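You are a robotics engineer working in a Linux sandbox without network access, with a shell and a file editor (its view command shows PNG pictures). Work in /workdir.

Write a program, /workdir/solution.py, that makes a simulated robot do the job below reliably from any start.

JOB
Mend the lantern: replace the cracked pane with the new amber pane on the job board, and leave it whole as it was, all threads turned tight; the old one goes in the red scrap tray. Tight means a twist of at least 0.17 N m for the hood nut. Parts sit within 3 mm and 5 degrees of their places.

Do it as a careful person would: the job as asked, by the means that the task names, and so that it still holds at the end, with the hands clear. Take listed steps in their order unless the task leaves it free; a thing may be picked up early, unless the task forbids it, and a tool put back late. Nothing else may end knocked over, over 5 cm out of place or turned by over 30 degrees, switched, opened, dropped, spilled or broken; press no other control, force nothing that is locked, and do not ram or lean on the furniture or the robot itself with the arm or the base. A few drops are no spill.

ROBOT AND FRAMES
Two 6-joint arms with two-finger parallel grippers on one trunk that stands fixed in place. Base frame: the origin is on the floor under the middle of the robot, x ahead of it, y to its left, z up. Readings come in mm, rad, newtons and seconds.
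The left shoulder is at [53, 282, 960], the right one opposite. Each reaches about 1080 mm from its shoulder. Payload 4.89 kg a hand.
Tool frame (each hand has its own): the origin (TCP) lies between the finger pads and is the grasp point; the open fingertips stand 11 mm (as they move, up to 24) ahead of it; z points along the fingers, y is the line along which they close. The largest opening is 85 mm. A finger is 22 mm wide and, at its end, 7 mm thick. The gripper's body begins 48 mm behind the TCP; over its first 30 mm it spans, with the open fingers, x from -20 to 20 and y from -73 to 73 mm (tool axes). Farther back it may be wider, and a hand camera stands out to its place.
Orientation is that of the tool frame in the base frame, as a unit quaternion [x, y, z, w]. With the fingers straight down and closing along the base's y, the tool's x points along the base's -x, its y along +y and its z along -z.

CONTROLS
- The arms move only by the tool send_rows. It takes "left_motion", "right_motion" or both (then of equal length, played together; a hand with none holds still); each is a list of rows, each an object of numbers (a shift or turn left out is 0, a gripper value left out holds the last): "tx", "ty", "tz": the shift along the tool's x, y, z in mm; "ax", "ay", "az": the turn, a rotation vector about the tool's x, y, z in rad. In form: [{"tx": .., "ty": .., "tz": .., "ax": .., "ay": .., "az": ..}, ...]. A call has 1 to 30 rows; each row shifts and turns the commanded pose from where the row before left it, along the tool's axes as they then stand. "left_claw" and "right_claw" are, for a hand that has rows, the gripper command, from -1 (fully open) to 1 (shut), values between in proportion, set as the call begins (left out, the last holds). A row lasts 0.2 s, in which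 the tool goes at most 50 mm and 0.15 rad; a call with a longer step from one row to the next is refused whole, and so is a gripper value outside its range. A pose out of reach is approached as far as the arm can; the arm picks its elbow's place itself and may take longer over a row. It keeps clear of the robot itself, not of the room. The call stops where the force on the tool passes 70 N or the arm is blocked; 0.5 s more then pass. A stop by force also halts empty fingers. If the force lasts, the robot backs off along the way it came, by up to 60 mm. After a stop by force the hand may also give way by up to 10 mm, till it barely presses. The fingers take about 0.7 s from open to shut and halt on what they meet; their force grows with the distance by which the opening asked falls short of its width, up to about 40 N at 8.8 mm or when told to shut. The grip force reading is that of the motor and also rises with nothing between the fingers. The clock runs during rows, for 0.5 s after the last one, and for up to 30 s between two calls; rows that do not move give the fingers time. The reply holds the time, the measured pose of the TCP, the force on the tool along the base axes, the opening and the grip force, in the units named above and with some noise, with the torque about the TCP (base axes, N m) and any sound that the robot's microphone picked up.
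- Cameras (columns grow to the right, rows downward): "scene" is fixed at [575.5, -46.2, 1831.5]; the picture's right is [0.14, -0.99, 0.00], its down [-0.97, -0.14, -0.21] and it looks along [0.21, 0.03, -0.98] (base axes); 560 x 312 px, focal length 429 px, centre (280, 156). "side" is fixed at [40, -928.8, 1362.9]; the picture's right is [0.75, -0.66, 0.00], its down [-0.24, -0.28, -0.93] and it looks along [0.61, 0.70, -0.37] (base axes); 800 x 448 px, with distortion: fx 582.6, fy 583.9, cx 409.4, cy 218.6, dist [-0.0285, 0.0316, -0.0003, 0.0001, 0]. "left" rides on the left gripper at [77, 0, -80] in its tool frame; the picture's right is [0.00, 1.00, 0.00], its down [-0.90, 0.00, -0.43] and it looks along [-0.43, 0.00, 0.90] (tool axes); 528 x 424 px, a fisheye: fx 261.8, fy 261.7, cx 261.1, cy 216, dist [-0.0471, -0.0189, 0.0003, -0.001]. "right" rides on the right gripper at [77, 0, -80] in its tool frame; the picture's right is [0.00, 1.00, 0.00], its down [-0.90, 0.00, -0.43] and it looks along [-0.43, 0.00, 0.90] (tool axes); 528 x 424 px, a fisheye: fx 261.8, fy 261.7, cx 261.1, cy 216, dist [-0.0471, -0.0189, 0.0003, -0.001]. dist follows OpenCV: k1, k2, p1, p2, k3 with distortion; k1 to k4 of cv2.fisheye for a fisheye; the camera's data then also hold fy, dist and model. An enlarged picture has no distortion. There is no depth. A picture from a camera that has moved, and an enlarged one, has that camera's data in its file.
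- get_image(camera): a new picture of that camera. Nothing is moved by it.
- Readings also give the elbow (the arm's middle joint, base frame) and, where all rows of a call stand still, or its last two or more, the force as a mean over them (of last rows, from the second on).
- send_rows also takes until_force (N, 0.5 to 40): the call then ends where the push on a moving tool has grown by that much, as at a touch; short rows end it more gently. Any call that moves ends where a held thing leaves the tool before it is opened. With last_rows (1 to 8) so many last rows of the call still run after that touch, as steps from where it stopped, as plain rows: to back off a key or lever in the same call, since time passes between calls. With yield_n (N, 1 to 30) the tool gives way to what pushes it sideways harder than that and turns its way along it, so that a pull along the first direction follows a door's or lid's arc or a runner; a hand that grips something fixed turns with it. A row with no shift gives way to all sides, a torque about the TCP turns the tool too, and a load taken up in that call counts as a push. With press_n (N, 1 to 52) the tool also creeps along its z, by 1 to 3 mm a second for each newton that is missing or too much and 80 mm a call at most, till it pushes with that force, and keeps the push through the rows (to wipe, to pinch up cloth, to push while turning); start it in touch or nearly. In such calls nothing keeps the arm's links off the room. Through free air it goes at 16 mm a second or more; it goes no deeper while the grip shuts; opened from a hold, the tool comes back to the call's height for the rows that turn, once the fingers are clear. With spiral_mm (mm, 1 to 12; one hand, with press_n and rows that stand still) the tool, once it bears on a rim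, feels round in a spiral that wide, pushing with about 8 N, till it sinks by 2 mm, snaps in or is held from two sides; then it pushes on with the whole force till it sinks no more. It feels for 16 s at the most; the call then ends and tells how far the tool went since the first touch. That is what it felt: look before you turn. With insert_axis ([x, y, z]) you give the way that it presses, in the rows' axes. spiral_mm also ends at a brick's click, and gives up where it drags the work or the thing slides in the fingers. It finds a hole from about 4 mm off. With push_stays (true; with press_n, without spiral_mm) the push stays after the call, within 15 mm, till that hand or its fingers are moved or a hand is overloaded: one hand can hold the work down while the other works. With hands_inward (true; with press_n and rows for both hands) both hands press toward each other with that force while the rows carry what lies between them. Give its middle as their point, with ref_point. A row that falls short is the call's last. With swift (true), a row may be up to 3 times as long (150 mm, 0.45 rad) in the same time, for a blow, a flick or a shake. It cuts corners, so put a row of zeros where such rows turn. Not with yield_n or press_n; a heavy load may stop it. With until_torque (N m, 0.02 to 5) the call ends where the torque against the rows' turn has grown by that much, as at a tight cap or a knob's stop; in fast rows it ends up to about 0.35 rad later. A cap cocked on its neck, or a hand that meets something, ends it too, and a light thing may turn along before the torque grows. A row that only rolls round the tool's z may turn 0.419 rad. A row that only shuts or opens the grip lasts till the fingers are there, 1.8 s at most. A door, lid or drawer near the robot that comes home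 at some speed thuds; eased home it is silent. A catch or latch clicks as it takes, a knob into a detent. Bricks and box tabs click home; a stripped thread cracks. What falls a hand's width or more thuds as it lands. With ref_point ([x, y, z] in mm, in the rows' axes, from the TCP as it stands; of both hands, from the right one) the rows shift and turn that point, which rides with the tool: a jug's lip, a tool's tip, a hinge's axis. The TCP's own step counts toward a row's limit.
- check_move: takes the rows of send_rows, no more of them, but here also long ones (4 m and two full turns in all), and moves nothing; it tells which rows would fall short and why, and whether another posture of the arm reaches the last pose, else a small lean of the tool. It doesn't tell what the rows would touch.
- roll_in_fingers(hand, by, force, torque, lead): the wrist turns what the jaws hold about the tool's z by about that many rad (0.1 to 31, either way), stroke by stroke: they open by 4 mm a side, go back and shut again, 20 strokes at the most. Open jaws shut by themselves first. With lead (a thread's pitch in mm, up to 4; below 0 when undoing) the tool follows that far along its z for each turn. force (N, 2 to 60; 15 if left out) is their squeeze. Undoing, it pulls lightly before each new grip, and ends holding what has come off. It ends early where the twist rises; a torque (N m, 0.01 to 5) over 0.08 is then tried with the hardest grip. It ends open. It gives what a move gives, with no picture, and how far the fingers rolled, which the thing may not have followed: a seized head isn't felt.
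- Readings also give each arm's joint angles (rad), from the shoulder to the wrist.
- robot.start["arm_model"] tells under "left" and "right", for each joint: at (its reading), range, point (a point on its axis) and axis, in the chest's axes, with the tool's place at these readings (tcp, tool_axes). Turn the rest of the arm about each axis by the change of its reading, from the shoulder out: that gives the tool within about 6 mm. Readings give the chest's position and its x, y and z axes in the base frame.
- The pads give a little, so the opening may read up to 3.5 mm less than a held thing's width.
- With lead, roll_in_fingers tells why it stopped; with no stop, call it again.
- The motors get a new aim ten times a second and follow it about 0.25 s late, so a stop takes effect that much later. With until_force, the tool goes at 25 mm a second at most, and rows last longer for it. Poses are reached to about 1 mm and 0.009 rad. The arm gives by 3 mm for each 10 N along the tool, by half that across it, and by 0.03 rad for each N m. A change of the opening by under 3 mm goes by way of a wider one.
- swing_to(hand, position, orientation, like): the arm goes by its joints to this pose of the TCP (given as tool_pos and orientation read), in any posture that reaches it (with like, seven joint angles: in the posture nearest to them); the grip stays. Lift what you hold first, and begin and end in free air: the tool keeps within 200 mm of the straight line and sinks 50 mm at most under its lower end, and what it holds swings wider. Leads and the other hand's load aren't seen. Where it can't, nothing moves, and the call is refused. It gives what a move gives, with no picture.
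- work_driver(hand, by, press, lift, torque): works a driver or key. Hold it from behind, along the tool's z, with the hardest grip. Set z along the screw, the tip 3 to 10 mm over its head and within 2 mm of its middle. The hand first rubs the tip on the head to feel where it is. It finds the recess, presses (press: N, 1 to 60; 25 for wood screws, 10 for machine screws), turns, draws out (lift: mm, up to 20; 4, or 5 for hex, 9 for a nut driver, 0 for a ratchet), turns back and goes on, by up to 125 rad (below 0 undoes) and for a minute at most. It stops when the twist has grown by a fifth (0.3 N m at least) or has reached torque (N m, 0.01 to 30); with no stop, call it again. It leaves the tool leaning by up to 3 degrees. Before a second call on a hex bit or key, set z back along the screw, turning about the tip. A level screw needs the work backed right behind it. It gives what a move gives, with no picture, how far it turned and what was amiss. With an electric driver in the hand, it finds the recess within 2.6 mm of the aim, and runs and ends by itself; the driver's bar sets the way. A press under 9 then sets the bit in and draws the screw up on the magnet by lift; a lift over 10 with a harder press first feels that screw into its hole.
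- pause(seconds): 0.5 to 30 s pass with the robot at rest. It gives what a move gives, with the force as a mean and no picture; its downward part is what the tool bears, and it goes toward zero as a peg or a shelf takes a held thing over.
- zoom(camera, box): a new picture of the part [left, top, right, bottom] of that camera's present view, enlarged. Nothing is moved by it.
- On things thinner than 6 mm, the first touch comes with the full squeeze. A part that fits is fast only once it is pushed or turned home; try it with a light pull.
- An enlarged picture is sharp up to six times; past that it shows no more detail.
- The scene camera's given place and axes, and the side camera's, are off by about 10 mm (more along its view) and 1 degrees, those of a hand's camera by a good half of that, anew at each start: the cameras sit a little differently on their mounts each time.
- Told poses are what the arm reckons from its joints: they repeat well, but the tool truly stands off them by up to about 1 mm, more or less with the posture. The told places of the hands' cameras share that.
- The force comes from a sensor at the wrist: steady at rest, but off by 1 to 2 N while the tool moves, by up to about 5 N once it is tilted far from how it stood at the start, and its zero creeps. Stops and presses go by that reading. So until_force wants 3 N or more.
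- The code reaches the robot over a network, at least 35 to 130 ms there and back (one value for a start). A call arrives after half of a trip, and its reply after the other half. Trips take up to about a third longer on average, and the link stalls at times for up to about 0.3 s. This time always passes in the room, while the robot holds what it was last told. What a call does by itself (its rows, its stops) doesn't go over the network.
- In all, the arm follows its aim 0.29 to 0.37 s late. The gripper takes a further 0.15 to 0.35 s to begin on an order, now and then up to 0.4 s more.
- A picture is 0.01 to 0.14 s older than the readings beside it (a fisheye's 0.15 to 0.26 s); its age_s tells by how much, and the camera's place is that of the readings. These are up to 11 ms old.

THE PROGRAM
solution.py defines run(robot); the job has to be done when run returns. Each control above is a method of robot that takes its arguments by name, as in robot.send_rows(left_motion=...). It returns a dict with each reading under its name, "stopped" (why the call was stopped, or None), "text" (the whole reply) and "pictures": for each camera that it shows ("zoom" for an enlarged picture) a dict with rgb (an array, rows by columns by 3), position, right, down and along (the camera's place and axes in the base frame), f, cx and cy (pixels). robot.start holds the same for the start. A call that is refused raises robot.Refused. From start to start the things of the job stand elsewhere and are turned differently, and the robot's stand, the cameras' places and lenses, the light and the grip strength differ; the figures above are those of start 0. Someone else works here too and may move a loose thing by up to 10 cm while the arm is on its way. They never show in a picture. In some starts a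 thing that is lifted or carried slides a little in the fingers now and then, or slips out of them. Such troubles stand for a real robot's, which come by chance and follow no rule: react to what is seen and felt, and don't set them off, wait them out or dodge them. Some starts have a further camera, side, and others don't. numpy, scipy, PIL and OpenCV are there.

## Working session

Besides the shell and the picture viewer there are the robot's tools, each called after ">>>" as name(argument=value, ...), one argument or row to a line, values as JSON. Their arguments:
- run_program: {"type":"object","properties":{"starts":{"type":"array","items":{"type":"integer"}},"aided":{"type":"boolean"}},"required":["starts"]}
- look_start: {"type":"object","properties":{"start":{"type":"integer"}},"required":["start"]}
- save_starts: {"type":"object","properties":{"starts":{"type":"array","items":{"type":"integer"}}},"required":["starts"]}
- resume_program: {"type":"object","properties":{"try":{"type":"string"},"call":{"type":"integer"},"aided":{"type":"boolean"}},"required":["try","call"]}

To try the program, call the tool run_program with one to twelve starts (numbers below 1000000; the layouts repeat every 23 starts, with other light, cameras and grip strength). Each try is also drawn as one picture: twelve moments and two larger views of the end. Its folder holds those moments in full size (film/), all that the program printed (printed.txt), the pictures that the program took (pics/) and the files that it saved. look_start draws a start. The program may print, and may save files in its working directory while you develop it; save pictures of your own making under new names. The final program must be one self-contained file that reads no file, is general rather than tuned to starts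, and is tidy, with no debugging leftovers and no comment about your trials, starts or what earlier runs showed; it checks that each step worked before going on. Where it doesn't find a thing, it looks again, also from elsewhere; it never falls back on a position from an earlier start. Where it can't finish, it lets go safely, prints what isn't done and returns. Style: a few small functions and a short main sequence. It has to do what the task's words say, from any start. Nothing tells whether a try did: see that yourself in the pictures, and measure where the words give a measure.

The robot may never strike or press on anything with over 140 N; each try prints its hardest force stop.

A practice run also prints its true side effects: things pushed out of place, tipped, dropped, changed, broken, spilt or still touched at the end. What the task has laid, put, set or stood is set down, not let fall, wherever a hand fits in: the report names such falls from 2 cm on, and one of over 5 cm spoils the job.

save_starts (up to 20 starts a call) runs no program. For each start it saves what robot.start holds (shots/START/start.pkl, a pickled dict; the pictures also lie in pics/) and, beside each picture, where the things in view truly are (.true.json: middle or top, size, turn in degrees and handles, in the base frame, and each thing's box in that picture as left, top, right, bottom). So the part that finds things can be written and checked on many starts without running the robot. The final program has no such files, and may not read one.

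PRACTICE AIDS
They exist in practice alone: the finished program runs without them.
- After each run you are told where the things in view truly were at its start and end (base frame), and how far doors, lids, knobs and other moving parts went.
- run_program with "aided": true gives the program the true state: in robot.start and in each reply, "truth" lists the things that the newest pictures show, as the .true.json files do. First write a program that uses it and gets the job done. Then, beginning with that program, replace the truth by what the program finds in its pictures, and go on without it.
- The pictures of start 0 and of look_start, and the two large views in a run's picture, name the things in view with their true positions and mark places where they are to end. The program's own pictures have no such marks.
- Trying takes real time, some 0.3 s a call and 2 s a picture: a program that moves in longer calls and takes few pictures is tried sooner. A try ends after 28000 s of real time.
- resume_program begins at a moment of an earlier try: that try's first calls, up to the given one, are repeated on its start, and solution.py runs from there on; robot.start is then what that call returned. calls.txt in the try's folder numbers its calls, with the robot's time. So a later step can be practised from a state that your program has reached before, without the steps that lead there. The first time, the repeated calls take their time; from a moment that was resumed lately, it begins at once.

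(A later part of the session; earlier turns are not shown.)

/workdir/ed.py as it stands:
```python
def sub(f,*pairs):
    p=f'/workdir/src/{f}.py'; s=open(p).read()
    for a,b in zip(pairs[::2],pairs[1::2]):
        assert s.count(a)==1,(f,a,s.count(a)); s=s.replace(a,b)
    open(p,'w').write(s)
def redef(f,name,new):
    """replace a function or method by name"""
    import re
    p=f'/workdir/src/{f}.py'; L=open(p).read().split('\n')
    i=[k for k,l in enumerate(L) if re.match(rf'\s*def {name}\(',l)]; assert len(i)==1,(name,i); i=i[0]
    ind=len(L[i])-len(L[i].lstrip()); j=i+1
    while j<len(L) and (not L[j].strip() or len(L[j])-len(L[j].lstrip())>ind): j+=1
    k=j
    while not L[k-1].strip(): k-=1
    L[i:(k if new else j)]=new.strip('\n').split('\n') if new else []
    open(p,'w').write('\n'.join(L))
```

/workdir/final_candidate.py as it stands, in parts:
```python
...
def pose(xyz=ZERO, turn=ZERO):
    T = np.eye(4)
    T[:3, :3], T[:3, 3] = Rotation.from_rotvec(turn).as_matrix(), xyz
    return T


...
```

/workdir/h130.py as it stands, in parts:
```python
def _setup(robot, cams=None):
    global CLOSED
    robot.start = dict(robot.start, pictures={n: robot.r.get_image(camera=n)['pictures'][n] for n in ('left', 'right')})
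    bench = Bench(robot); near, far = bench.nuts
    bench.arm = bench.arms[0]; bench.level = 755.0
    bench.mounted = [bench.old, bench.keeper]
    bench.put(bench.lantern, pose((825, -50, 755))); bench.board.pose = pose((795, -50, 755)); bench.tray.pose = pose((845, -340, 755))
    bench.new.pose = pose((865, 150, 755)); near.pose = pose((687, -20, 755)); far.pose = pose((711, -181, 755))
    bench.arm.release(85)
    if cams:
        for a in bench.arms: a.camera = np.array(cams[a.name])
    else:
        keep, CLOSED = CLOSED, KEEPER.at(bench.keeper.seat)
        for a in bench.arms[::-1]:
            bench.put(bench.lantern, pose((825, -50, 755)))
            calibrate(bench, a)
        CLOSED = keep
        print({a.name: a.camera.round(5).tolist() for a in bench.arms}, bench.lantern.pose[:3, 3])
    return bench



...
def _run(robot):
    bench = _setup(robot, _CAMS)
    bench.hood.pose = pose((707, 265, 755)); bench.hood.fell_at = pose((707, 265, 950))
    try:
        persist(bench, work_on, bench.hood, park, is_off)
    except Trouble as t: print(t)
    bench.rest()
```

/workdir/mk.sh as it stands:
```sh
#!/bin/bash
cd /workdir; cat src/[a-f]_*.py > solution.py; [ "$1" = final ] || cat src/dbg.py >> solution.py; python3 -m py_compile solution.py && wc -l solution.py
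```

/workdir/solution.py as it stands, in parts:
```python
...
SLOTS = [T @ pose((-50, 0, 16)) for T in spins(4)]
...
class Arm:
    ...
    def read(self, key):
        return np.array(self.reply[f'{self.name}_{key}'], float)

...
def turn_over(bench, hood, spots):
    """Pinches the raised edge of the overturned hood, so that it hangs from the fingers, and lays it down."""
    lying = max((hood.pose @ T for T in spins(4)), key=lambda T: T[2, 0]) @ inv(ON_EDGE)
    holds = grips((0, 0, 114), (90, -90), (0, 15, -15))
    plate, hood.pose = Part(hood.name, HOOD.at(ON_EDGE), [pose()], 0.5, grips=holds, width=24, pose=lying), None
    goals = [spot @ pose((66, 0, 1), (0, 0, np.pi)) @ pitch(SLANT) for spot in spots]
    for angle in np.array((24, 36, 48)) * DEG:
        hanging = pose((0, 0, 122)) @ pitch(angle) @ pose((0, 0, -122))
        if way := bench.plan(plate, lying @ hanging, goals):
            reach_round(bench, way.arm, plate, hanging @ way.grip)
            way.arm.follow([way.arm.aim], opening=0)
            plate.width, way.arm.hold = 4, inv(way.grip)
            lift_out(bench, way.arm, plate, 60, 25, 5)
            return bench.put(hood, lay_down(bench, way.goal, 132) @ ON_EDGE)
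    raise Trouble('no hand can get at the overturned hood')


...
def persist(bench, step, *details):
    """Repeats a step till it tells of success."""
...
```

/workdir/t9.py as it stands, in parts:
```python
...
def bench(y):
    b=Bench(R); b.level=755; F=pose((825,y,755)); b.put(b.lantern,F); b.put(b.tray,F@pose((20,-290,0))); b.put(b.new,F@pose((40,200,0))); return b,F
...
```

```bash
cd /workdir && cut -c1-190 runs/038_start130/log.txt | grep -v '(hunt' | grep -v "1003\.[0-9]\]\|1002\.[0-9]\]" | head -120
```

```text
== park hood
  identify hood False #1 0.17 0.17 0.17 0.16 [707. 265. 755.   0.   0.   0.] -> [707. 265. 755.   0.   0.   0.] 
  identify hood False #3 0.33 0.32 0.31 0.31 [797.  162.7 755.    0.    0.  -78. ] -> [707. 265. 755.   0.   0.   0.] 
  identify hood False #4 0.24 0.24 0.22 0.22 [ 767.   537.7  802.    96.6 -107.3   37.1] -> [707. 265. 755.   0.   0.   0.] 
  identify hood False #5 0.16 0.16 0.14 0.14 [ 667.   532.7  802.    96.6 -107.3   37.1] -> [707. 265. 755.   0.   0.   0.] 
  identify hood False #6 0.28 0.28 0.27 0.27 [ 732.   542.7  802.   102.8 -102.8   39.5] -> [707. 265. 755.   0.   0.   0.] 
  hunt hood False #6 0.28 0.28 0.27 0.27
  identify hood True #8 0.90 0.90 0.90 0.90 [ 775.3  168.3  802.    96.6 -107.3   37.1] -> [ 776.6  169.2  802.1   -8.8 -165.9   63.3] 
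  hunt hood True #8 0.90 0.90 0.90 0.90
  spot hood 9 [ 26. 343.   0.]
    l t=401.8 n=8 [770.4, 121.9, 946.6] F [-1.6, 1.9, 2.0] Tz -0.07 op 40.0 {'t_claw': 0.06} 
    l t=404.3 n=5 [770.5, 122.3, 913.4] F [-1.5, 0.6, 2.3] Tz -0.06 op 40.0 {'_force': 8.0} 
  sight hood True #10 0.65 [781.4 216.4 756.6  35.2 -39.2  78.4] 
    l t=406.9 n=3 [770.0, 121.4, 881.1] F [-1.0, 0.7, 1.9] Tz -0.03 op 40.0 {'_force': 8.0} 
    l t=408.2 n=3 [771.4, 122.0, 880.7] F [-1.6, 0.6, 2.0] Tz -0.06 op 40.0  
    l t=410.4 n=7 [771.3, 121.8, 847.0] F [-2.1, 1.3, 2.0] Tz -0.1 op 40.0 {'_force': 4.0} 
    l t=412.0 n=1 [771.7, 122.6, 849.2] F [-1.8, 4.0, 5.5] Tz -0.15 op 11.5 {'t_claw': 1.0} 
    l t=415.3 n=13 [771.0, 121.9, 906.6] F [-1.8, 1.2, -1.2] Tz -0.09 op 4.0 {'_force': 25.0} 
WRONG 740 230 180 2.3333853674613936
    l t=420.2 n=20 [708.1, 228.9, 1025.8] F [0.0, -2.4, -0.9] Tz 0.23 op 4.0  
    l t=427.2 n=15 [708.1, 230.0, 880.2] F [-0.8, -1.6, -0.4] Tz 0.17 op 4.0 {'_force': 8.0} 
    l t=429.8 n=16 [708.3, 230.0, 861.6] F [-0.8, -2.0, -0.5] Tz 0.19 op 4.0 {'_force': 3.0} ['stopped in row 10 (left hand): the force on the tool changed by as much as was asked; the comma
    l t=431.5 n=2 [708.2, 229.9, 861.5] F [-0.9, -2.4, 0.9] Tz 0.22 op 49.9 {'t_claw': -0.18} 
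    l t=434.1 n=9 [682.7, 230.1, 893.0] F [-0.3, -1.9, 1.0] Tz 0.18 op 49.9 {'_force': 10.0} 
TROUBLE test: laid wrong
    l t=435.6 n=2 [682.7, 230.1, 892.9] F [-0.3, -1.7, 0.8] Tz 0.15 op 62.0 {'t_claw': -0.46} 
    l t=438.5 n=5 [682.5, 230.1, 946.3] F [-0.1, -1.9, 1.2] Tz 0.17 op 62.0 {'_force': 15.0} 
  identify hood True #12 0.93 0.93 0.93 0.93 [ 741.1  228.8  802.    -0.  -138.    -0. ] -> [ 743.4  230.7  802.  -102.9 -103.9   38.8] 
  hunt hood True #12 0.93 0.93 0.93 0.93
  spot hood 13 [ 46. 323.   0.]
    l t=456.8 n=16 [696.2, 229.9, 947.5] F [0.1, -1.0, 1.4] Tz 0.06 op 40.0 {'t_claw': 0.06} 
    l t=459.4 n=5 [696.4, 229.7, 912.2] F [-1.0, -1.4, 0.7] Tz 0.11 op 40.0 {'_force': 8.0} 
  sight hood True #14 0.80 [792.4 231.8 757.1   0.2 -48.9   0.4] 
    l t=461.9 n=3 [696.6, 230.8, 881.0] F [-0.7, -1.3, 0.4] Tz 0.09 op 40.0 {'_force': 8.0} 
    l t=463.3 n=3 [696.7, 230.9, 879.9] F [-0.6, -1.4, 1.0] Tz 0.1 op 40.0  
    l t=465.5 n=7 [696.9, 230.9, 846.1] F [-1.1, -1.1, 0.8] Tz 0.1 op 40.0 {'_force': 4.0} 
    l t=467.0 n=1 [697.7, 230.7, 849.0] F [2.5, -1.2, 5.0] Tz 0.04 op 11.5 {'t_claw': 1.0} 
    l t=470.4 n=13 [696.3, 230.9, 905.5] F [-0.3, -1.0, -2.1] Tz 0.04 op 4.0 {'_force': 25.0} 
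WRONG 730 240 -130 1.5325796702953165
    l t=474.4 n=16 [709.0, 215.4, 1024.8] F [-2.3, 0.3, -0.1] Tz -0.13 op 4.0  
    l t=481.4 n=15 [709.6, 215.9, 879.7] F [-2.2, -0.8, 0.7] Tz -0.06 op 4.0 {'_force': 8.0} 
    l t=484.0 n=16 [709.4, 214.9, 859.9] F [-2.1, -0.5, 0.4] Tz -0.09 op 4.0 {'_force': 3.0} ['stopped in row 10 (left hand): the force on the tool changed by as much as was asked; the comma
    l t=485.8 n=2 [709.6, 215.1, 860.1] F [-2.5, -0.3, 2.8] Tz -0.11 op 49.9 {'t_claw': -0.18} 
    l t=488.4 n=9 [693.5, 196.0, 892.0] F [-2.0, 0.3, 2.0] Tz -0.12 op 49.9 {'_force': 10.0} 
TROUBLE test: laid wrong
    l t=489.9 n=2 [693.5, 196.0, 892.0] F [-2.2, 0.5, 2.0] Tz -0.15 op 62.0 {'t_claw': -0.46} 
    l t=492.9 n=5 [693.9, 196.6, 946.4] F [-2.5, 0.0, 2.0] Tz -0.15 op 62.0 {'_force': 15.0} 
  identify hood True #16 0.88 0.88 0.88 0.88 [ 731.4  239.8  802.    57.  -128.    21.9] -> [ 730.8  241.1  801.8  -52.6 -147.6   56. ] 
  hunt hood True #16 0.88 0.88 0.88 0.88
  spot hood 19 [-118.  155.    0.]
    l t=515.5 n=10 [700.9, 205.1, 946.4] F [-1.8, -0.2, 1.6] Tz -0.05 op 40.0 {'t_claw': 0.06} 
    l t=518.1 n=5 [700.6, 204.7, 912.6] F [-1.7, -0.6, 2.5] Tz 0.0 op 40.0 {'_force': 8.0} 
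  sight hood True #20 0.77 [762.  279.4 756.6  21.3 -45.3  47.4] 
    l t=520.7 n=3 [700.9, 206.4, 880.2] F [-1.4, 0.3, 2.3] Tz -0.05 op 40.0 {'_force': 8.0} 
    l t=522.0 n=3 [701.1, 205.6, 880.3] F [-1.7, 0.0, 1.6] Tz -0.04 op 40.0  
    l t=524.2 n=7 [701.8, 206.0, 846.4] F [-1.7, -0.2, 2.5] Tz -0.04 op 40.0 {'_force': 4.0} 
    l t=525.8 n=1 [702.1, 205.8, 849.4] F [-3.2, 1.6, 7.3] Tz -0.04 op 11.5 {'t_claw': 1.0} 
    l t=529.1 n=13 [701.7, 206.0, 906.1] F [-1.1, 0.6, -1.2] Tz -0.08 op 4.0 {'_force': 25.0} 
WRONG 700 200 -50 2.227393559309232
    l t=533.9 n=20 [720.3, 174.4, 1024.8] F [-1.9, 3.3, -0.5] Tz 0.11 op 4.0  
    l t=540.9 n=15 [721.3, 175.6, 879.9] F [-2.4, 3.4, -0.3] Tz 0.09 op 4.0 {'_force': 8.0} 
    l t=543.5 n=16 [721.5, 175.2, 860.8] F [-1.9, 3.1, 0.0] Tz 0.09 op 4.0 {'_force': 3.0} ['stopped in row 10 (left hand): the force on the tool changed by as much as was asked; the command
    l t=545.2 n=2 [721.0, 175.0, 860.9] F [-1.8, 3.2, 1.7] Tz 0.11 op 50.8 {'t_claw': -0.18} 
    l t=548.0 n=9 [736.9, 156.5, 892.5] F [-2.1, 2.7, 0.6] Tz 0.05 op 50.8 {'_force': 10.0} 
TROUBLE test: laid wrong
    l t=549.5 n=2 [736.9, 156.6, 892.6] F [-2.2, 2.7, 0.8] Tz 0.05 op 62.9 {'t_claw': -0.48} 
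    l t=552.5 n=5 [737.0, 156.2, 946.4] F [-2.2, 3.6, 0.9] Tz 0.08 op 62.9 {'_force': 15.0} 
  identify hood True #22 0.95 0.95 0.95 0.95 [696.4 203.2 802.  140.7 -62.7  54. ] -> [697.9 201.9 801.8 -54.3 146.5 -55.6] 
  hunt hood True #22 0.95 0.95 0.95 0.95
  spot hood 23 [ 38. 343.   0.]
    l t=568.9 n=10 [728.1, 165.4, 946.5] F [-2.2, 1.8, 0.7] Tz 0.0 op 40.0 {'t_claw': 0.06} 
    l t=571.4 n=5 [728.4, 165.5, 912.6] F [-2.2, 1.9, 1.2] Tz 0.02 op 40.0 {'_force': 8.0} 
  sight hood True #24 0.60 [667.1 239.2 756.5  54.5 -25.2 121.1] 
    l t=574.0 n=3 [728.7, 165.8, 880.1] F [-1.5, 2.1, 1.5] Tz 0.05 op 40.0 {'_force': 8.0} 
    l t=575.4 n=3 [729.1, 167.0, 880.1] F [-1.3, 1.7, 0.9] Tz 0.03 op 40.0  
    l t=577.5 n=7 [729.2, 166.9, 846.6] F [-1.5, 1.9, 2.2] Tz 0.04 op 40.0 {'_force': 4.0} 
    l t=579.1 n=1 [728.5, 167.4, 849.1] F [-2.2, 3.2, 7.0] Tz 0.0 op 12.1 {'t_claw': 1.0} 
    l t=582.5 n=13 [729.5, 166.2, 907.1] F [-1.5, 2.1, -1.8] Tz 0.02 op 4.0 {'_force': 25.0} 
WRONG 720 150 110 inf
    l t=589.3 n=30 [715.6, 176.4, 1030.5] F [1.0, -2.8, -2.6] Tz 0.1 op 4.0  
    l t=591.2 n=6 [709.6, 180.1, 1025.5] F [1.8, -2.1, -3.7] Tz -0.07 op 4.0  
    l t=598.2 n=15 [708.9, 180.7, 880.4] F [1.9, -1.8, -2.4] Tz -0.09 op 4.0 {'_force': 8.0} 
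    l t=600.9 n=16 [709.1, 181.0, 861.0] F [1.1, -1.7, -3.4] Tz -0.03 op 4.0 {'_force': 3.0} ['stopped in row 10 (left hand): the force on the tool changed by as much as was asked; the comma
    l t=602.7 n=2 [709.3, 181.0, 861.0] F [1.5, -1.3, -1.4] Tz -0.06 op 49.9 {'t_claw': -0.18} 
    l t=605.2 n=9 [700.7, 203.7, 892.6] F [1.3, -1.5, -1.4] Tz -0.08 op 49.9 {'_force': 10.0} 
TROUBLE test: laid wrong
    l t=606.8 n=2 [700.7, 203.6, 892.6] F [1.5, -1.4, -1.4] Tz -0.08 op 62.0 {'t_claw': -0.46} 
    l t=609.7 n=5 [700.6, 203.5, 946.1] F [2.2, -1.9, -1.5] Tz -0.14 op 62.0 {'_force': 15.0} 
  identify hood True #26 0.94 0.94 0.93 0.93 [ 721.7  148.9  802.   -83.9 -115.5  -32.2] -> [ 722.4  146.6  801.8 -136.6  -24.9    9.5] 
  hunt hood True #26 0.94 0.94 0.93 0.93
  spot hood 27 [  2. 331.   0.]
    l t=629.1 n=8 [706.4, 191.4, 946.7] F [1.0, -1.2, -0.7] Tz -0.03 op 40.0 {'t_claw': 0.06} 
    l t=631.6 n=5 [706.3, 191.1, 912.4] F [1.0, -0.6, 0.2] Tz -0.03 op 40.0 {'_force': 8.0} 
  sight hood True #28 0.78 [739.2 102.3 756.5 -29.2 -42.3 -64.8] 
    l t=634.2 n=3 [705.9, 192.3, 880.4] F [0.7, -1.2, 0.2] Tz -0.02 op 40.0 {'_force': 8.0} 
    l t=635.6 n=3 [705.6, 190.9, 880.6] F [0.7, -1.4, -0.8] Tz -0.02 op 40.0  
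    l t=637.7 n=7 [705.4, 190.9, 846.4] F [1.1, -0.5, 0.2] Tz -0.02 op 40.0 {'_force': 4.0} 
    l t=639.3 n=1 [706.0, 190.4, 848.9] F [1.7, -4.2, 4.1] Tz -0.15 op 12.1 {'t_claw': 1.0} 
    l t=642.6 n=13 [704.9, 191.2, 906.0] F [0.8, -1.0, -3.4] Tz -0.04 op 4.0 {'_force': 25.0} 
    l t=648.2 n=24 [806.9, 281.6, 1035.0] F [-1.3, -2.4, -1.6] Tz 0.17 op 4.0  
    l t=654.6 n=13 [806.5, 280.8, 904.0] F [-1.0, -1.7, -0.3] Tz 0.14 op 4.0 {'_force': 8.0} 
    l t=658.9 n=30 [826.5, 281.2, 870.7] F [-0.9, -2.0, -0.9] Tz 0.08 op 4.0 {'_force': 3.0} ['stopped in row 19 (left hand): the force on the tool changed by as much as was asked; the comma
    l t=660.7 n=2 [826.4, 281.4, 870.7] F [-1.0, -1.2, 1.0] Tz 0.09 op 40.0 {'t_claw': 0.06} 
    l t=666.0 n=20 [769.3, 280.6, 792.6] F [0.7, -1.3, 1.0] Tz 0.09 op 40.0 {'_force': 5.0} 
    l t=667.6 n=4 [763.3, 280.7, 802.9] F [0.2, -1.5, 1.5] Tz 0.11 op 40.0 {'_force': 4.0} 
  identify hood False #29 0.38 0.37 0.37 0.37 [827. 281. 755.   0.  -0. 180.] -> [827. 281. 755.   0.  -0. 180.] 
  identify hood True #31 0.75 0.75 0.74 0.74 [850.3 279.6 755.    0.    0.  -90. ] -> [852.6 280.4 755.1   0.1   0.  -88.8] 
  hunt hood True #31 0.75 0.75 0.74 0.74
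    l t=685.1 n=12 [538.5, 340.0, 1076.5] F [0.3, -0.1, -0.3] Tz -0.02 op 85.2  
```

```bash
cd /workdir && python3 - <<'E'
s=open('/workdir/h130.py').read()
s=s.replace('''        persist(bench, work_on, bench.hood, park, is_off)
''','''        near, far = bench.nuts
        bench.old.seat = bench.new.seat = min(SLOTS, key=lambda slot: (bench.lantern.pose @ slot)[0, 3])
        steps = ([(part, park, is_off) for part in (bench.hood, bench.keeper)] + [(bench.old, scrap, is_scrapped)]
             + [(part, fit_in, is_on) for part in (bench.new, bench.keeper, bench.hood)] + [(nut, screw_on, is_on) for nut in (near, far)])
        for s in steps: persist(bench, work_on, *s)
''')
open('/workdir/h130.py','w').write(s)
E
./mk.sh; cat h130.py >> solution.py; echo "_WRONG=[]" >> solution.py
```

```text
1255 solution.py
```

>>> resume_program(
  try="035_start130",
  call=158,
)

```text
start 130: the program ran to its end; ended at 1008 s after 283 calls; force stops 0; side effects: none; picture: runs/039_start130/film.png
truly, at the start (base frame, mm): amber pane middle [865.0, 150.0, 812.0], turned -90.0 degrees; amber pane middle [825.0, -100.0, 828.0], turned 0.0 degrees; amber pane middle [825.0, 0.0, 828.0], turned 0.0 degrees; brass keeper middle [825.0, -50.0, 892.0], turned -90.0 degrees; lantern hood middle [825.0, -50.0, 923.0], turned -90.0 degrees; hood nut middle [775.0, 0.0, 908.0], turned -90.0 degrees; hood nut middle [875.0, -100.0, 908.0], turned -90.0 degrees; cracked pane middle [775.0, -50.0, 828.0], turned -90.0 degrees; red scrap tray top [845.0, -340.0, 759.0], turned -90.0 degrees; scrap tray middle [845.0, -340.0, 770.0], turned -90.0 degrees
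truly, at the end (base frame, mm): amber pane middle [774.0, -52.0, 828.0], turned -90.0 degrees; amber pane middle [824.0, -102.0, 828.0], turned -1.0 degrees; amber pane middle [874.0, -53.0, 828.0], turned -91.0 degrees; amber pane middle [825.0, -2.0, 828.0], turned -1.0 degrees; brass keeper middle [824.0, -52.0, 892.0], turned -91.0 degrees; lantern hood middle [825.0, -53.0, 923.0], turned -91.0 degrees; hood nut middle [775.0, -2.0, 908.0], turned -68.0 degrees; hood nut middle [874.0, -103.0, 908.0], turned -14.0 degrees; cracked pane middle [846.0, -364.0, 761.0], turned -179.0 degrees; red scrap tray top [845.0, -340.0, 759.0], turned -90.0 degrees; scrap tray middle [845.0, -340.0, 770.0], turned -90.0 degrees
twist 0.26
The near nut is tight at 0.26 N m.
the far nut slipped out of the fingers
the far nut slipped out of the fingers
twist 0.25
The far nut is tight at 0.25 N m.
t 1007.5 pics 62 cpu 59
```

```bash
cd /workdir && grep -c leant runs/039_start130/log.txt; grep -E "^==|TROUBLE|plan|identify hood|spot" runs/039_start130/log.txt | cut -c1-170; sed -n 20,40p runs/039_start130/log.txt | cut -c1-170
```

```text
0
== park hood
  identify hood False #1 0.17 0.17 0.16 0.16 [707. 265. 755.   0.   0.   0.] -> [707. 265. 755.   0.   0.   0.] 
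  identify hood True #3 0.83 0.83 0.83 0.83 [ 776.7  172.5  802.    96.6 -107.3   37.1] -> [ 777.9  171.3  802.1   -9.  -165.8   63.5] 
  spot hood 4 [ 30. 343.   0.]
  identify hood False #6 0.34 0.34 0.34 0.34 [855. 293. 755.   0.  -0. 180.] -> [855. 293. 755.   0.  -0. 180.] 
  identify hood True #8 0.82 0.82 0.79 0.79 [881.7 293.2 755.    0.    0.  -90. ] -> [883.3 293.6 755.1   0.1   0.1 -88.9] 
== park keeper
  spot keeper 11 [-118.  150.    0.]
  plan keeper ('left', (1, 0), (0, 0), array([708.2,  99.6, 754.9,   0. ,   0. , 180. ]))
== scrap cracked pane
  plan cracked pane ('right', (91, 0), (1, 30), array([ 845.8, -412.6,  760. ,  -23.5,   23.6,   88.2]))
== fit_in new pane
  plan new pane ('left', (-90, 0), (-89, 0), array([776. , -51. , 770.6,   0.1,  -0.4,   0.9]))
== fit_in keeper
  plan keeper ('left', (1, 0), (1, 0), array([825.4, -50.6, 886.9,  -0. ,  -0.3,   0.9]))
== fit_in hood
  identify hood True #35 0.88 0.87 0.87 0.87 [883.3 293.6 755.1   0.1   0.1 -88.9] -> [884.5 292.  755.2   0.1  -0.  -88.8] 
  plan hood ('left', (1, 10), (-89, 10), array([824.9, -50.4, 896.9,   0.1,  -0.4,   0.7]))
== screw_on near nut
== screw_on far nut
TROUBLE the far nut slipped out of the fingers
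TROUBLE the far nut slipped out of the fingers
    l t=408.3 n=23 [834.5, 292.7, 1035.5] F [-0.5, -2.0, -1.3] Tz 0.17 op 4.0  
    l t=414.6 n=13 [834.7, 292.2, 905.6] F [-0.1, -1.8, -1.2] Tz 0.16 op 4.0 {'_force': 8.0} 
    l t=418.9 n=30 [853.5, 293.0, 872.3] F [-0.4, -1.8, -0.1] Tz 0.11 op 4.0 {'_force': 3.0} ['stopped in row 18 (left hand): the force on the tool changed by as much as 
    l t=420.6 n=2 [853.6, 293.0, 872.3] F [-1.3, -1.7, 0.9] Tz 0.14 op 40.0 {'t_claw': 0.06} 
    l t=426.0 n=20 [797.7, 293.0, 792.9] F [-0.5, -1.1, 0.8] Tz 0.09 op 40.0 {'_force': 5.0} 
    l t=427.6 n=4 [791.7, 292.3, 803.5] F [-0.5, -2.0, 0.4] Tz 0.14 op 40.0 {'_force': 4.0} 
    l t=432.1 n=19 [824.8, 293.3, 1002.6] F [-0.3, -0.7, -0.1] Tz 0.0 op 85.2 {'t_claw': -1.0} 
  (hunt #5 0.55
  identify hood False #6 0.34 0.34 0.34 0.34 [855. 293. 755.   0.  -0. 180.] -> [855. 293. 755.   0.  -0. 180.] 
    l t=435.5 n=7 [794.8, 169.8, 1002.9] F [-0.1, 0.4, -0.5] Tz -0.01 op 85.2 {'t_claw': -1.0} 
  (hunt #7 0.88 0.45 0.42 0.40
  identify hood True #8 0.82 0.82 0.79 0.79 [881.7 293.2 755.    0.    0.  -90. ] -> [883.3 293.6 755.1   0.1   0.1 -88.9] 
  hunt hood True #8 0.82 0.82 0.79 0.79
== park keeper
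    l t=444.3 n=9 [793.9, -50.4, 1002.3] F [-0.9, 0.2, 0.3] Tz 0.01 op 85.2 {'t_claw': -1.0} 
  (hunt #8 0.82 0.82 0.79 0.79
  identify lantern True #9 0.72 0.72 0.71 0.71 [825. -50. 755.   0.   0.   0.] -> [826.2 -50.4 754.9   0.1  -0.3   1.1] 
  sight keeper True #10 0.83 [825.3 -51.1 886.9   0.1  -0.3   1.1] 
    l t=447.6 n=8 [738.6, 99.1, 1003.1] F [0.4, -0.4, 0.5] Tz -0.01 op 85.2 {'t_claw': -1.0} 
  spot keeper 11 [-118.  150.    0.]
  plan keeper ('left', (1, 0), (0, 0), array([708.2,  99.6, 754.9,   0. ,   0. , 180. ]))
```

View /workdir/runs/039_start130/film.png

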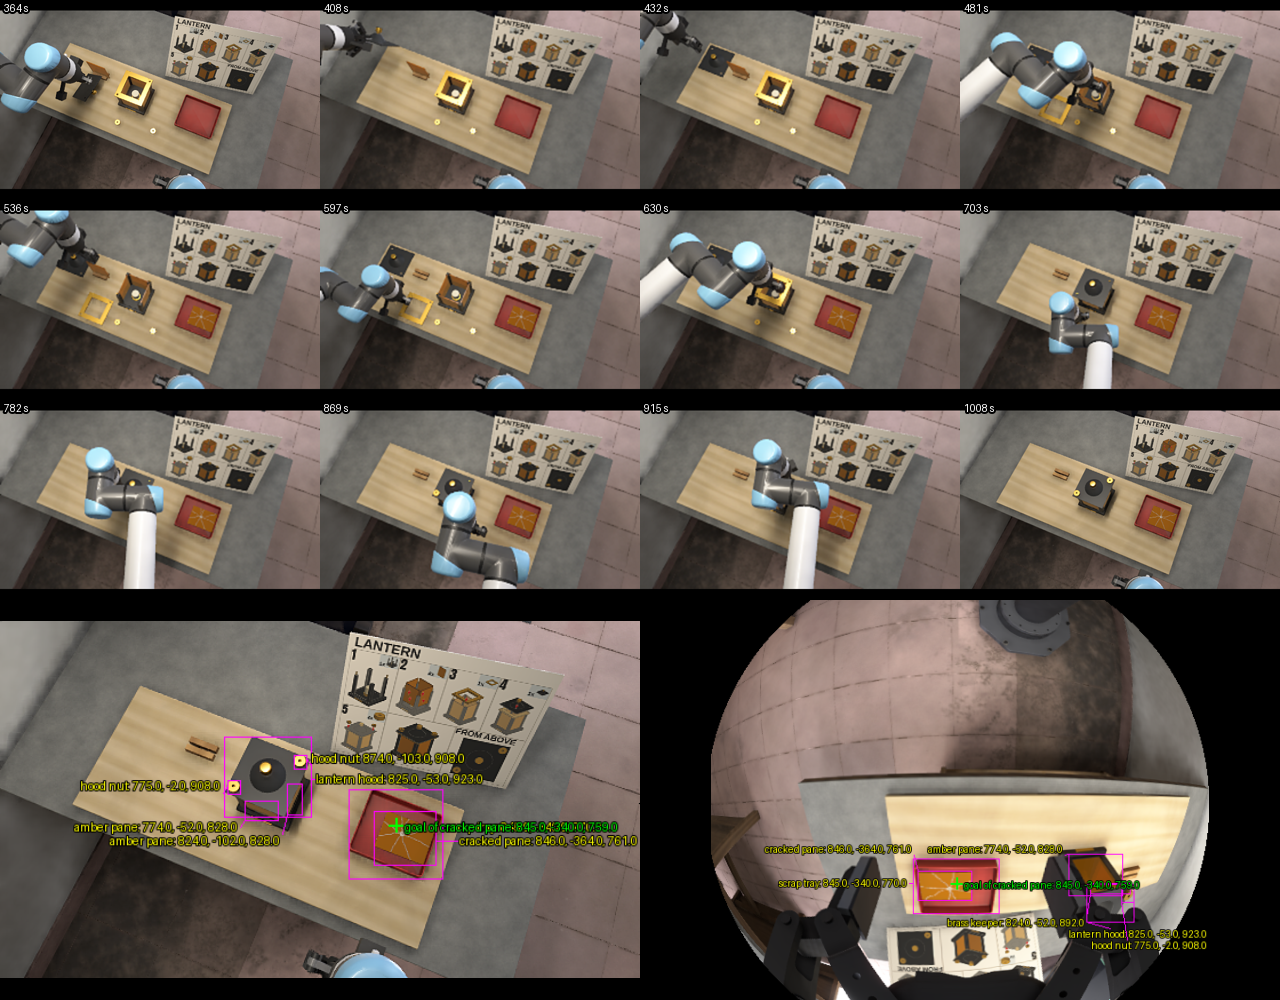

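```bash
cd /workdir && python3 - <<'E'
from ed import *
sub('f_job', "pose((66, 0, 1), (0, 0, np.pi))", "pose((52, 0, 1), (0, 0, np.pi))")
E
./mk.sh final; awk 'length>130' solution.py; diff final_candidate.py solution.py
```

```text
1185 solution.py
18a19
> WRIST_JOINT = (0, 0, -242)
178a180
> ON_EDGE = pose((2, 0, 66)) @ pitch(-90 * DEG)  # the hood, standing like a pane
184,185c186,187
< BOARD_THICKNESS = 15
< BOARD = outline(330, 840, 0) + block(326, 836, -BOARD_THICKNESS, -3)
---
> BOARD_LENGTH, BOARD_THICKNESS = 840, 15
> BOARD = outline(330, BOARD_LENGTH, 0) + block(326, BOARD_LENGTH - 4, -BOARD_THICKNESS, -3)
381c383
<         wrist = apply(T, (0, 0, -242))
---
>         wrist = apply(T, WRIST_JOINT)
514,515c516,518
<     return Part('hood', HOOD, spins(2), 0.5, grips=grips((0, 0, 43), (0, 45, 90, 135), (10, 20, 30, -15, -30)), width=23.5,
<                 seat=pose((0, 0, 142)), depth=9, parking=(-118, 315, 72))
---
>     rests = (pose(), *(T @ pose((0, 0, 47)) @ pitch(-138 * DEG) for T in spins(2)))
>     holds = grips((0, 0, 43), (0, 45, 90, 135), (10, 20, 30, -15, -30))
>     return Part('hood', HOOD, spins(2), 0.5, None, rests, holds, 23.5, pose((0, 0, 142)), 9, (-118, 315, 72))
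545a549,551
>     def is_overturned(self, part, T):
>         return part is self.hood and T[2, 2] < 0
> 
576c582,584
<         """Whether the hand can come straight down to a pose."""
---
>         """Whether the hand can come straight down to a pose, with the wrist between the board's ends and so off the walls."""
>         if abs(apply(T, WRIST_JOINT)[1] - self.lantern.pose[1, 3]) > BOARD_LENGTH / 2:
>             return False
684c692
<             fits.append((T, score - penalty))
---
>             fits.append((T, score - penalty - 0.22 * self.is_overturned(part, T)))
692c700
<         """Searches the camera's whole view for a part that stands at one of some heights, or has fallen on the lantern."""
---
>         """Searches the camera's whole view for a part that lies at one of some heights, or has fallen on the lantern."""
697c705,706
<         areas = [(pose((*picture.eye[:2] + (100, 0), z)), (220, 300), LEVEL) for z in levels]
---
>         rests, turns = (part.rests[:1], [0]) if part in self.nuts else (part.rests, ALL_TURNS)
>         areas = [(pose((*picture.eye[:2] + (100, 0), z)) @ rest, (220, 300), LEVEL) for z in levels for rest in rests]
700d708
<         turns = [0] if part in self.nuts else ALL_TURNS
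702c710
<                 for T in picture.search(shape, middle @ part.rests[0], extent, turns, 5)]
---
>                 for T in picture.search(shape, middle, extent, turns, 5)]
840a849
> SLANT = 30 * DEG
899a909,922
> def lay_down(bench, goal, length):
>     """Stands the held plate aslant on its lower edge and lets its top edge down on a finger; gives its pose then."""
>     arm, foot, path = bench.arm, goal @ pitch(-SLANT), []
>     lower(bench, goal, 40 * goal[:3, 2])
>     arm.release(40)
>     for angle in np.linspace(SLANT + 9 * DEG, 86 * DEG, 20):
>         edge = apply(pitch(angle), (0, 0, length))
>         point = edge + apply(pitch(SLANT), (-21, 0, 21.5 - min(28, (edge[2] - 8) / np.cos(SLANT))))
>         path.append(pose(apply(foot, point), rotvec(arm.aim)))
>     arm.follow(path, until_force=5)
>     arm.feel(arm.aim @ pose((0, 0, -12)), 4, 3)
>     return foot @ pose((0, 0, 1)) @ pitch(90 * DEG)
> 
> 
925a949,965
> def turn_over(bench, hood, spots):
>     """Pinches the raised edge of the overturned hood, so that it hangs from the fingers, and lays it down."""
>     lying = max((hood.pose @ T for T in spins(4)), key=lambda T: T[2, 0]) @ inv(ON_EDGE)
>     holds = grips((0, 0, 114), (90, -90), (0, 15, -15))
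>     plate, hood.pose = Part(hood.name, HOOD.at(ON_EDGE), [pose()], 0.5, grips=holds, width=24, pose=lying), None
>     goals = [spot @ pose((52, 0, 1), (0, 0, np.pi)) @ pitch(SLANT) for spot in spots]
>     for angle in np.array((24, 36, 48)) * DEG:
>         hanging = pose((0, 0, 122)) @ pitch(angle) @ pose((0, 0, -122))
>         if way := bench.plan(plate, lying @ hanging, goals):
>             reach_round(bench, way.arm, plate, hanging @ way.grip)
>             way.arm.follow([way.arm.aim], opening=0)
>             plate.width, way.arm.hold = 4, inv(way.grip)
>             lift_out(bench, way.arm, plate, 60, 25, 5)
>             return bench.put(hood, lay_down(bench, way.goal, 132) @ ON_EDGE)
>     raise Trouble('no hand can get at the overturned hood')
> 
> 
931a972,973
>     elif bench.is_overturned(part, part.pose):
>         turn_over(bench, part, spots)
939,940d980
<     """Stands a pane aslant at one end of the tray and lets its top edge down on a finger."""
<     slant = 30 * DEG
942,943c982
<     feet = [bench.tray.pose @ T @ pose((-72, 0, 5)) for T in spins(4)[1::2]]
<     way = bench.plan(pane, pane.pose, [foot @ pitch(slant) for foot in feet])
---
>     way = bench.plan(pane, pane.pose, [bench.tray.pose @ T @ pose((-72, 0, 5)) @ pitch(SLANT) for T in spins(4)[1::2]])
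945,954c984
<     lower(bench, way.goal, 40 * way.goal[:3, 2])
<     arm, foot, path = way.arm, way.goal @ pitch(-slant), []
<     arm.release(40)
<     bench.put(pane, foot @ pose((0, 0, 1)) @ pitch(90 * DEG))
<     for angle in np.linspace(slant + 9 * DEG, 86 * DEG, 20):
<         edge = apply(pitch(angle), (0, 0, 115))
<         point = edge + apply(pitch(slant), (-21, 0, 21.5 - min(28, (edge[2] - 8) / np.cos(slant))))
<         path.append(pose(apply(foot, point), rotvec(arm.aim)))
<     arm.follow(path, until_force=5)
<     arm.feel(arm.aim @ pose((0, 0, -12)), 4, 3)
---
>     bench.put(pane, lay_down(bench, way.goal, 115))
```

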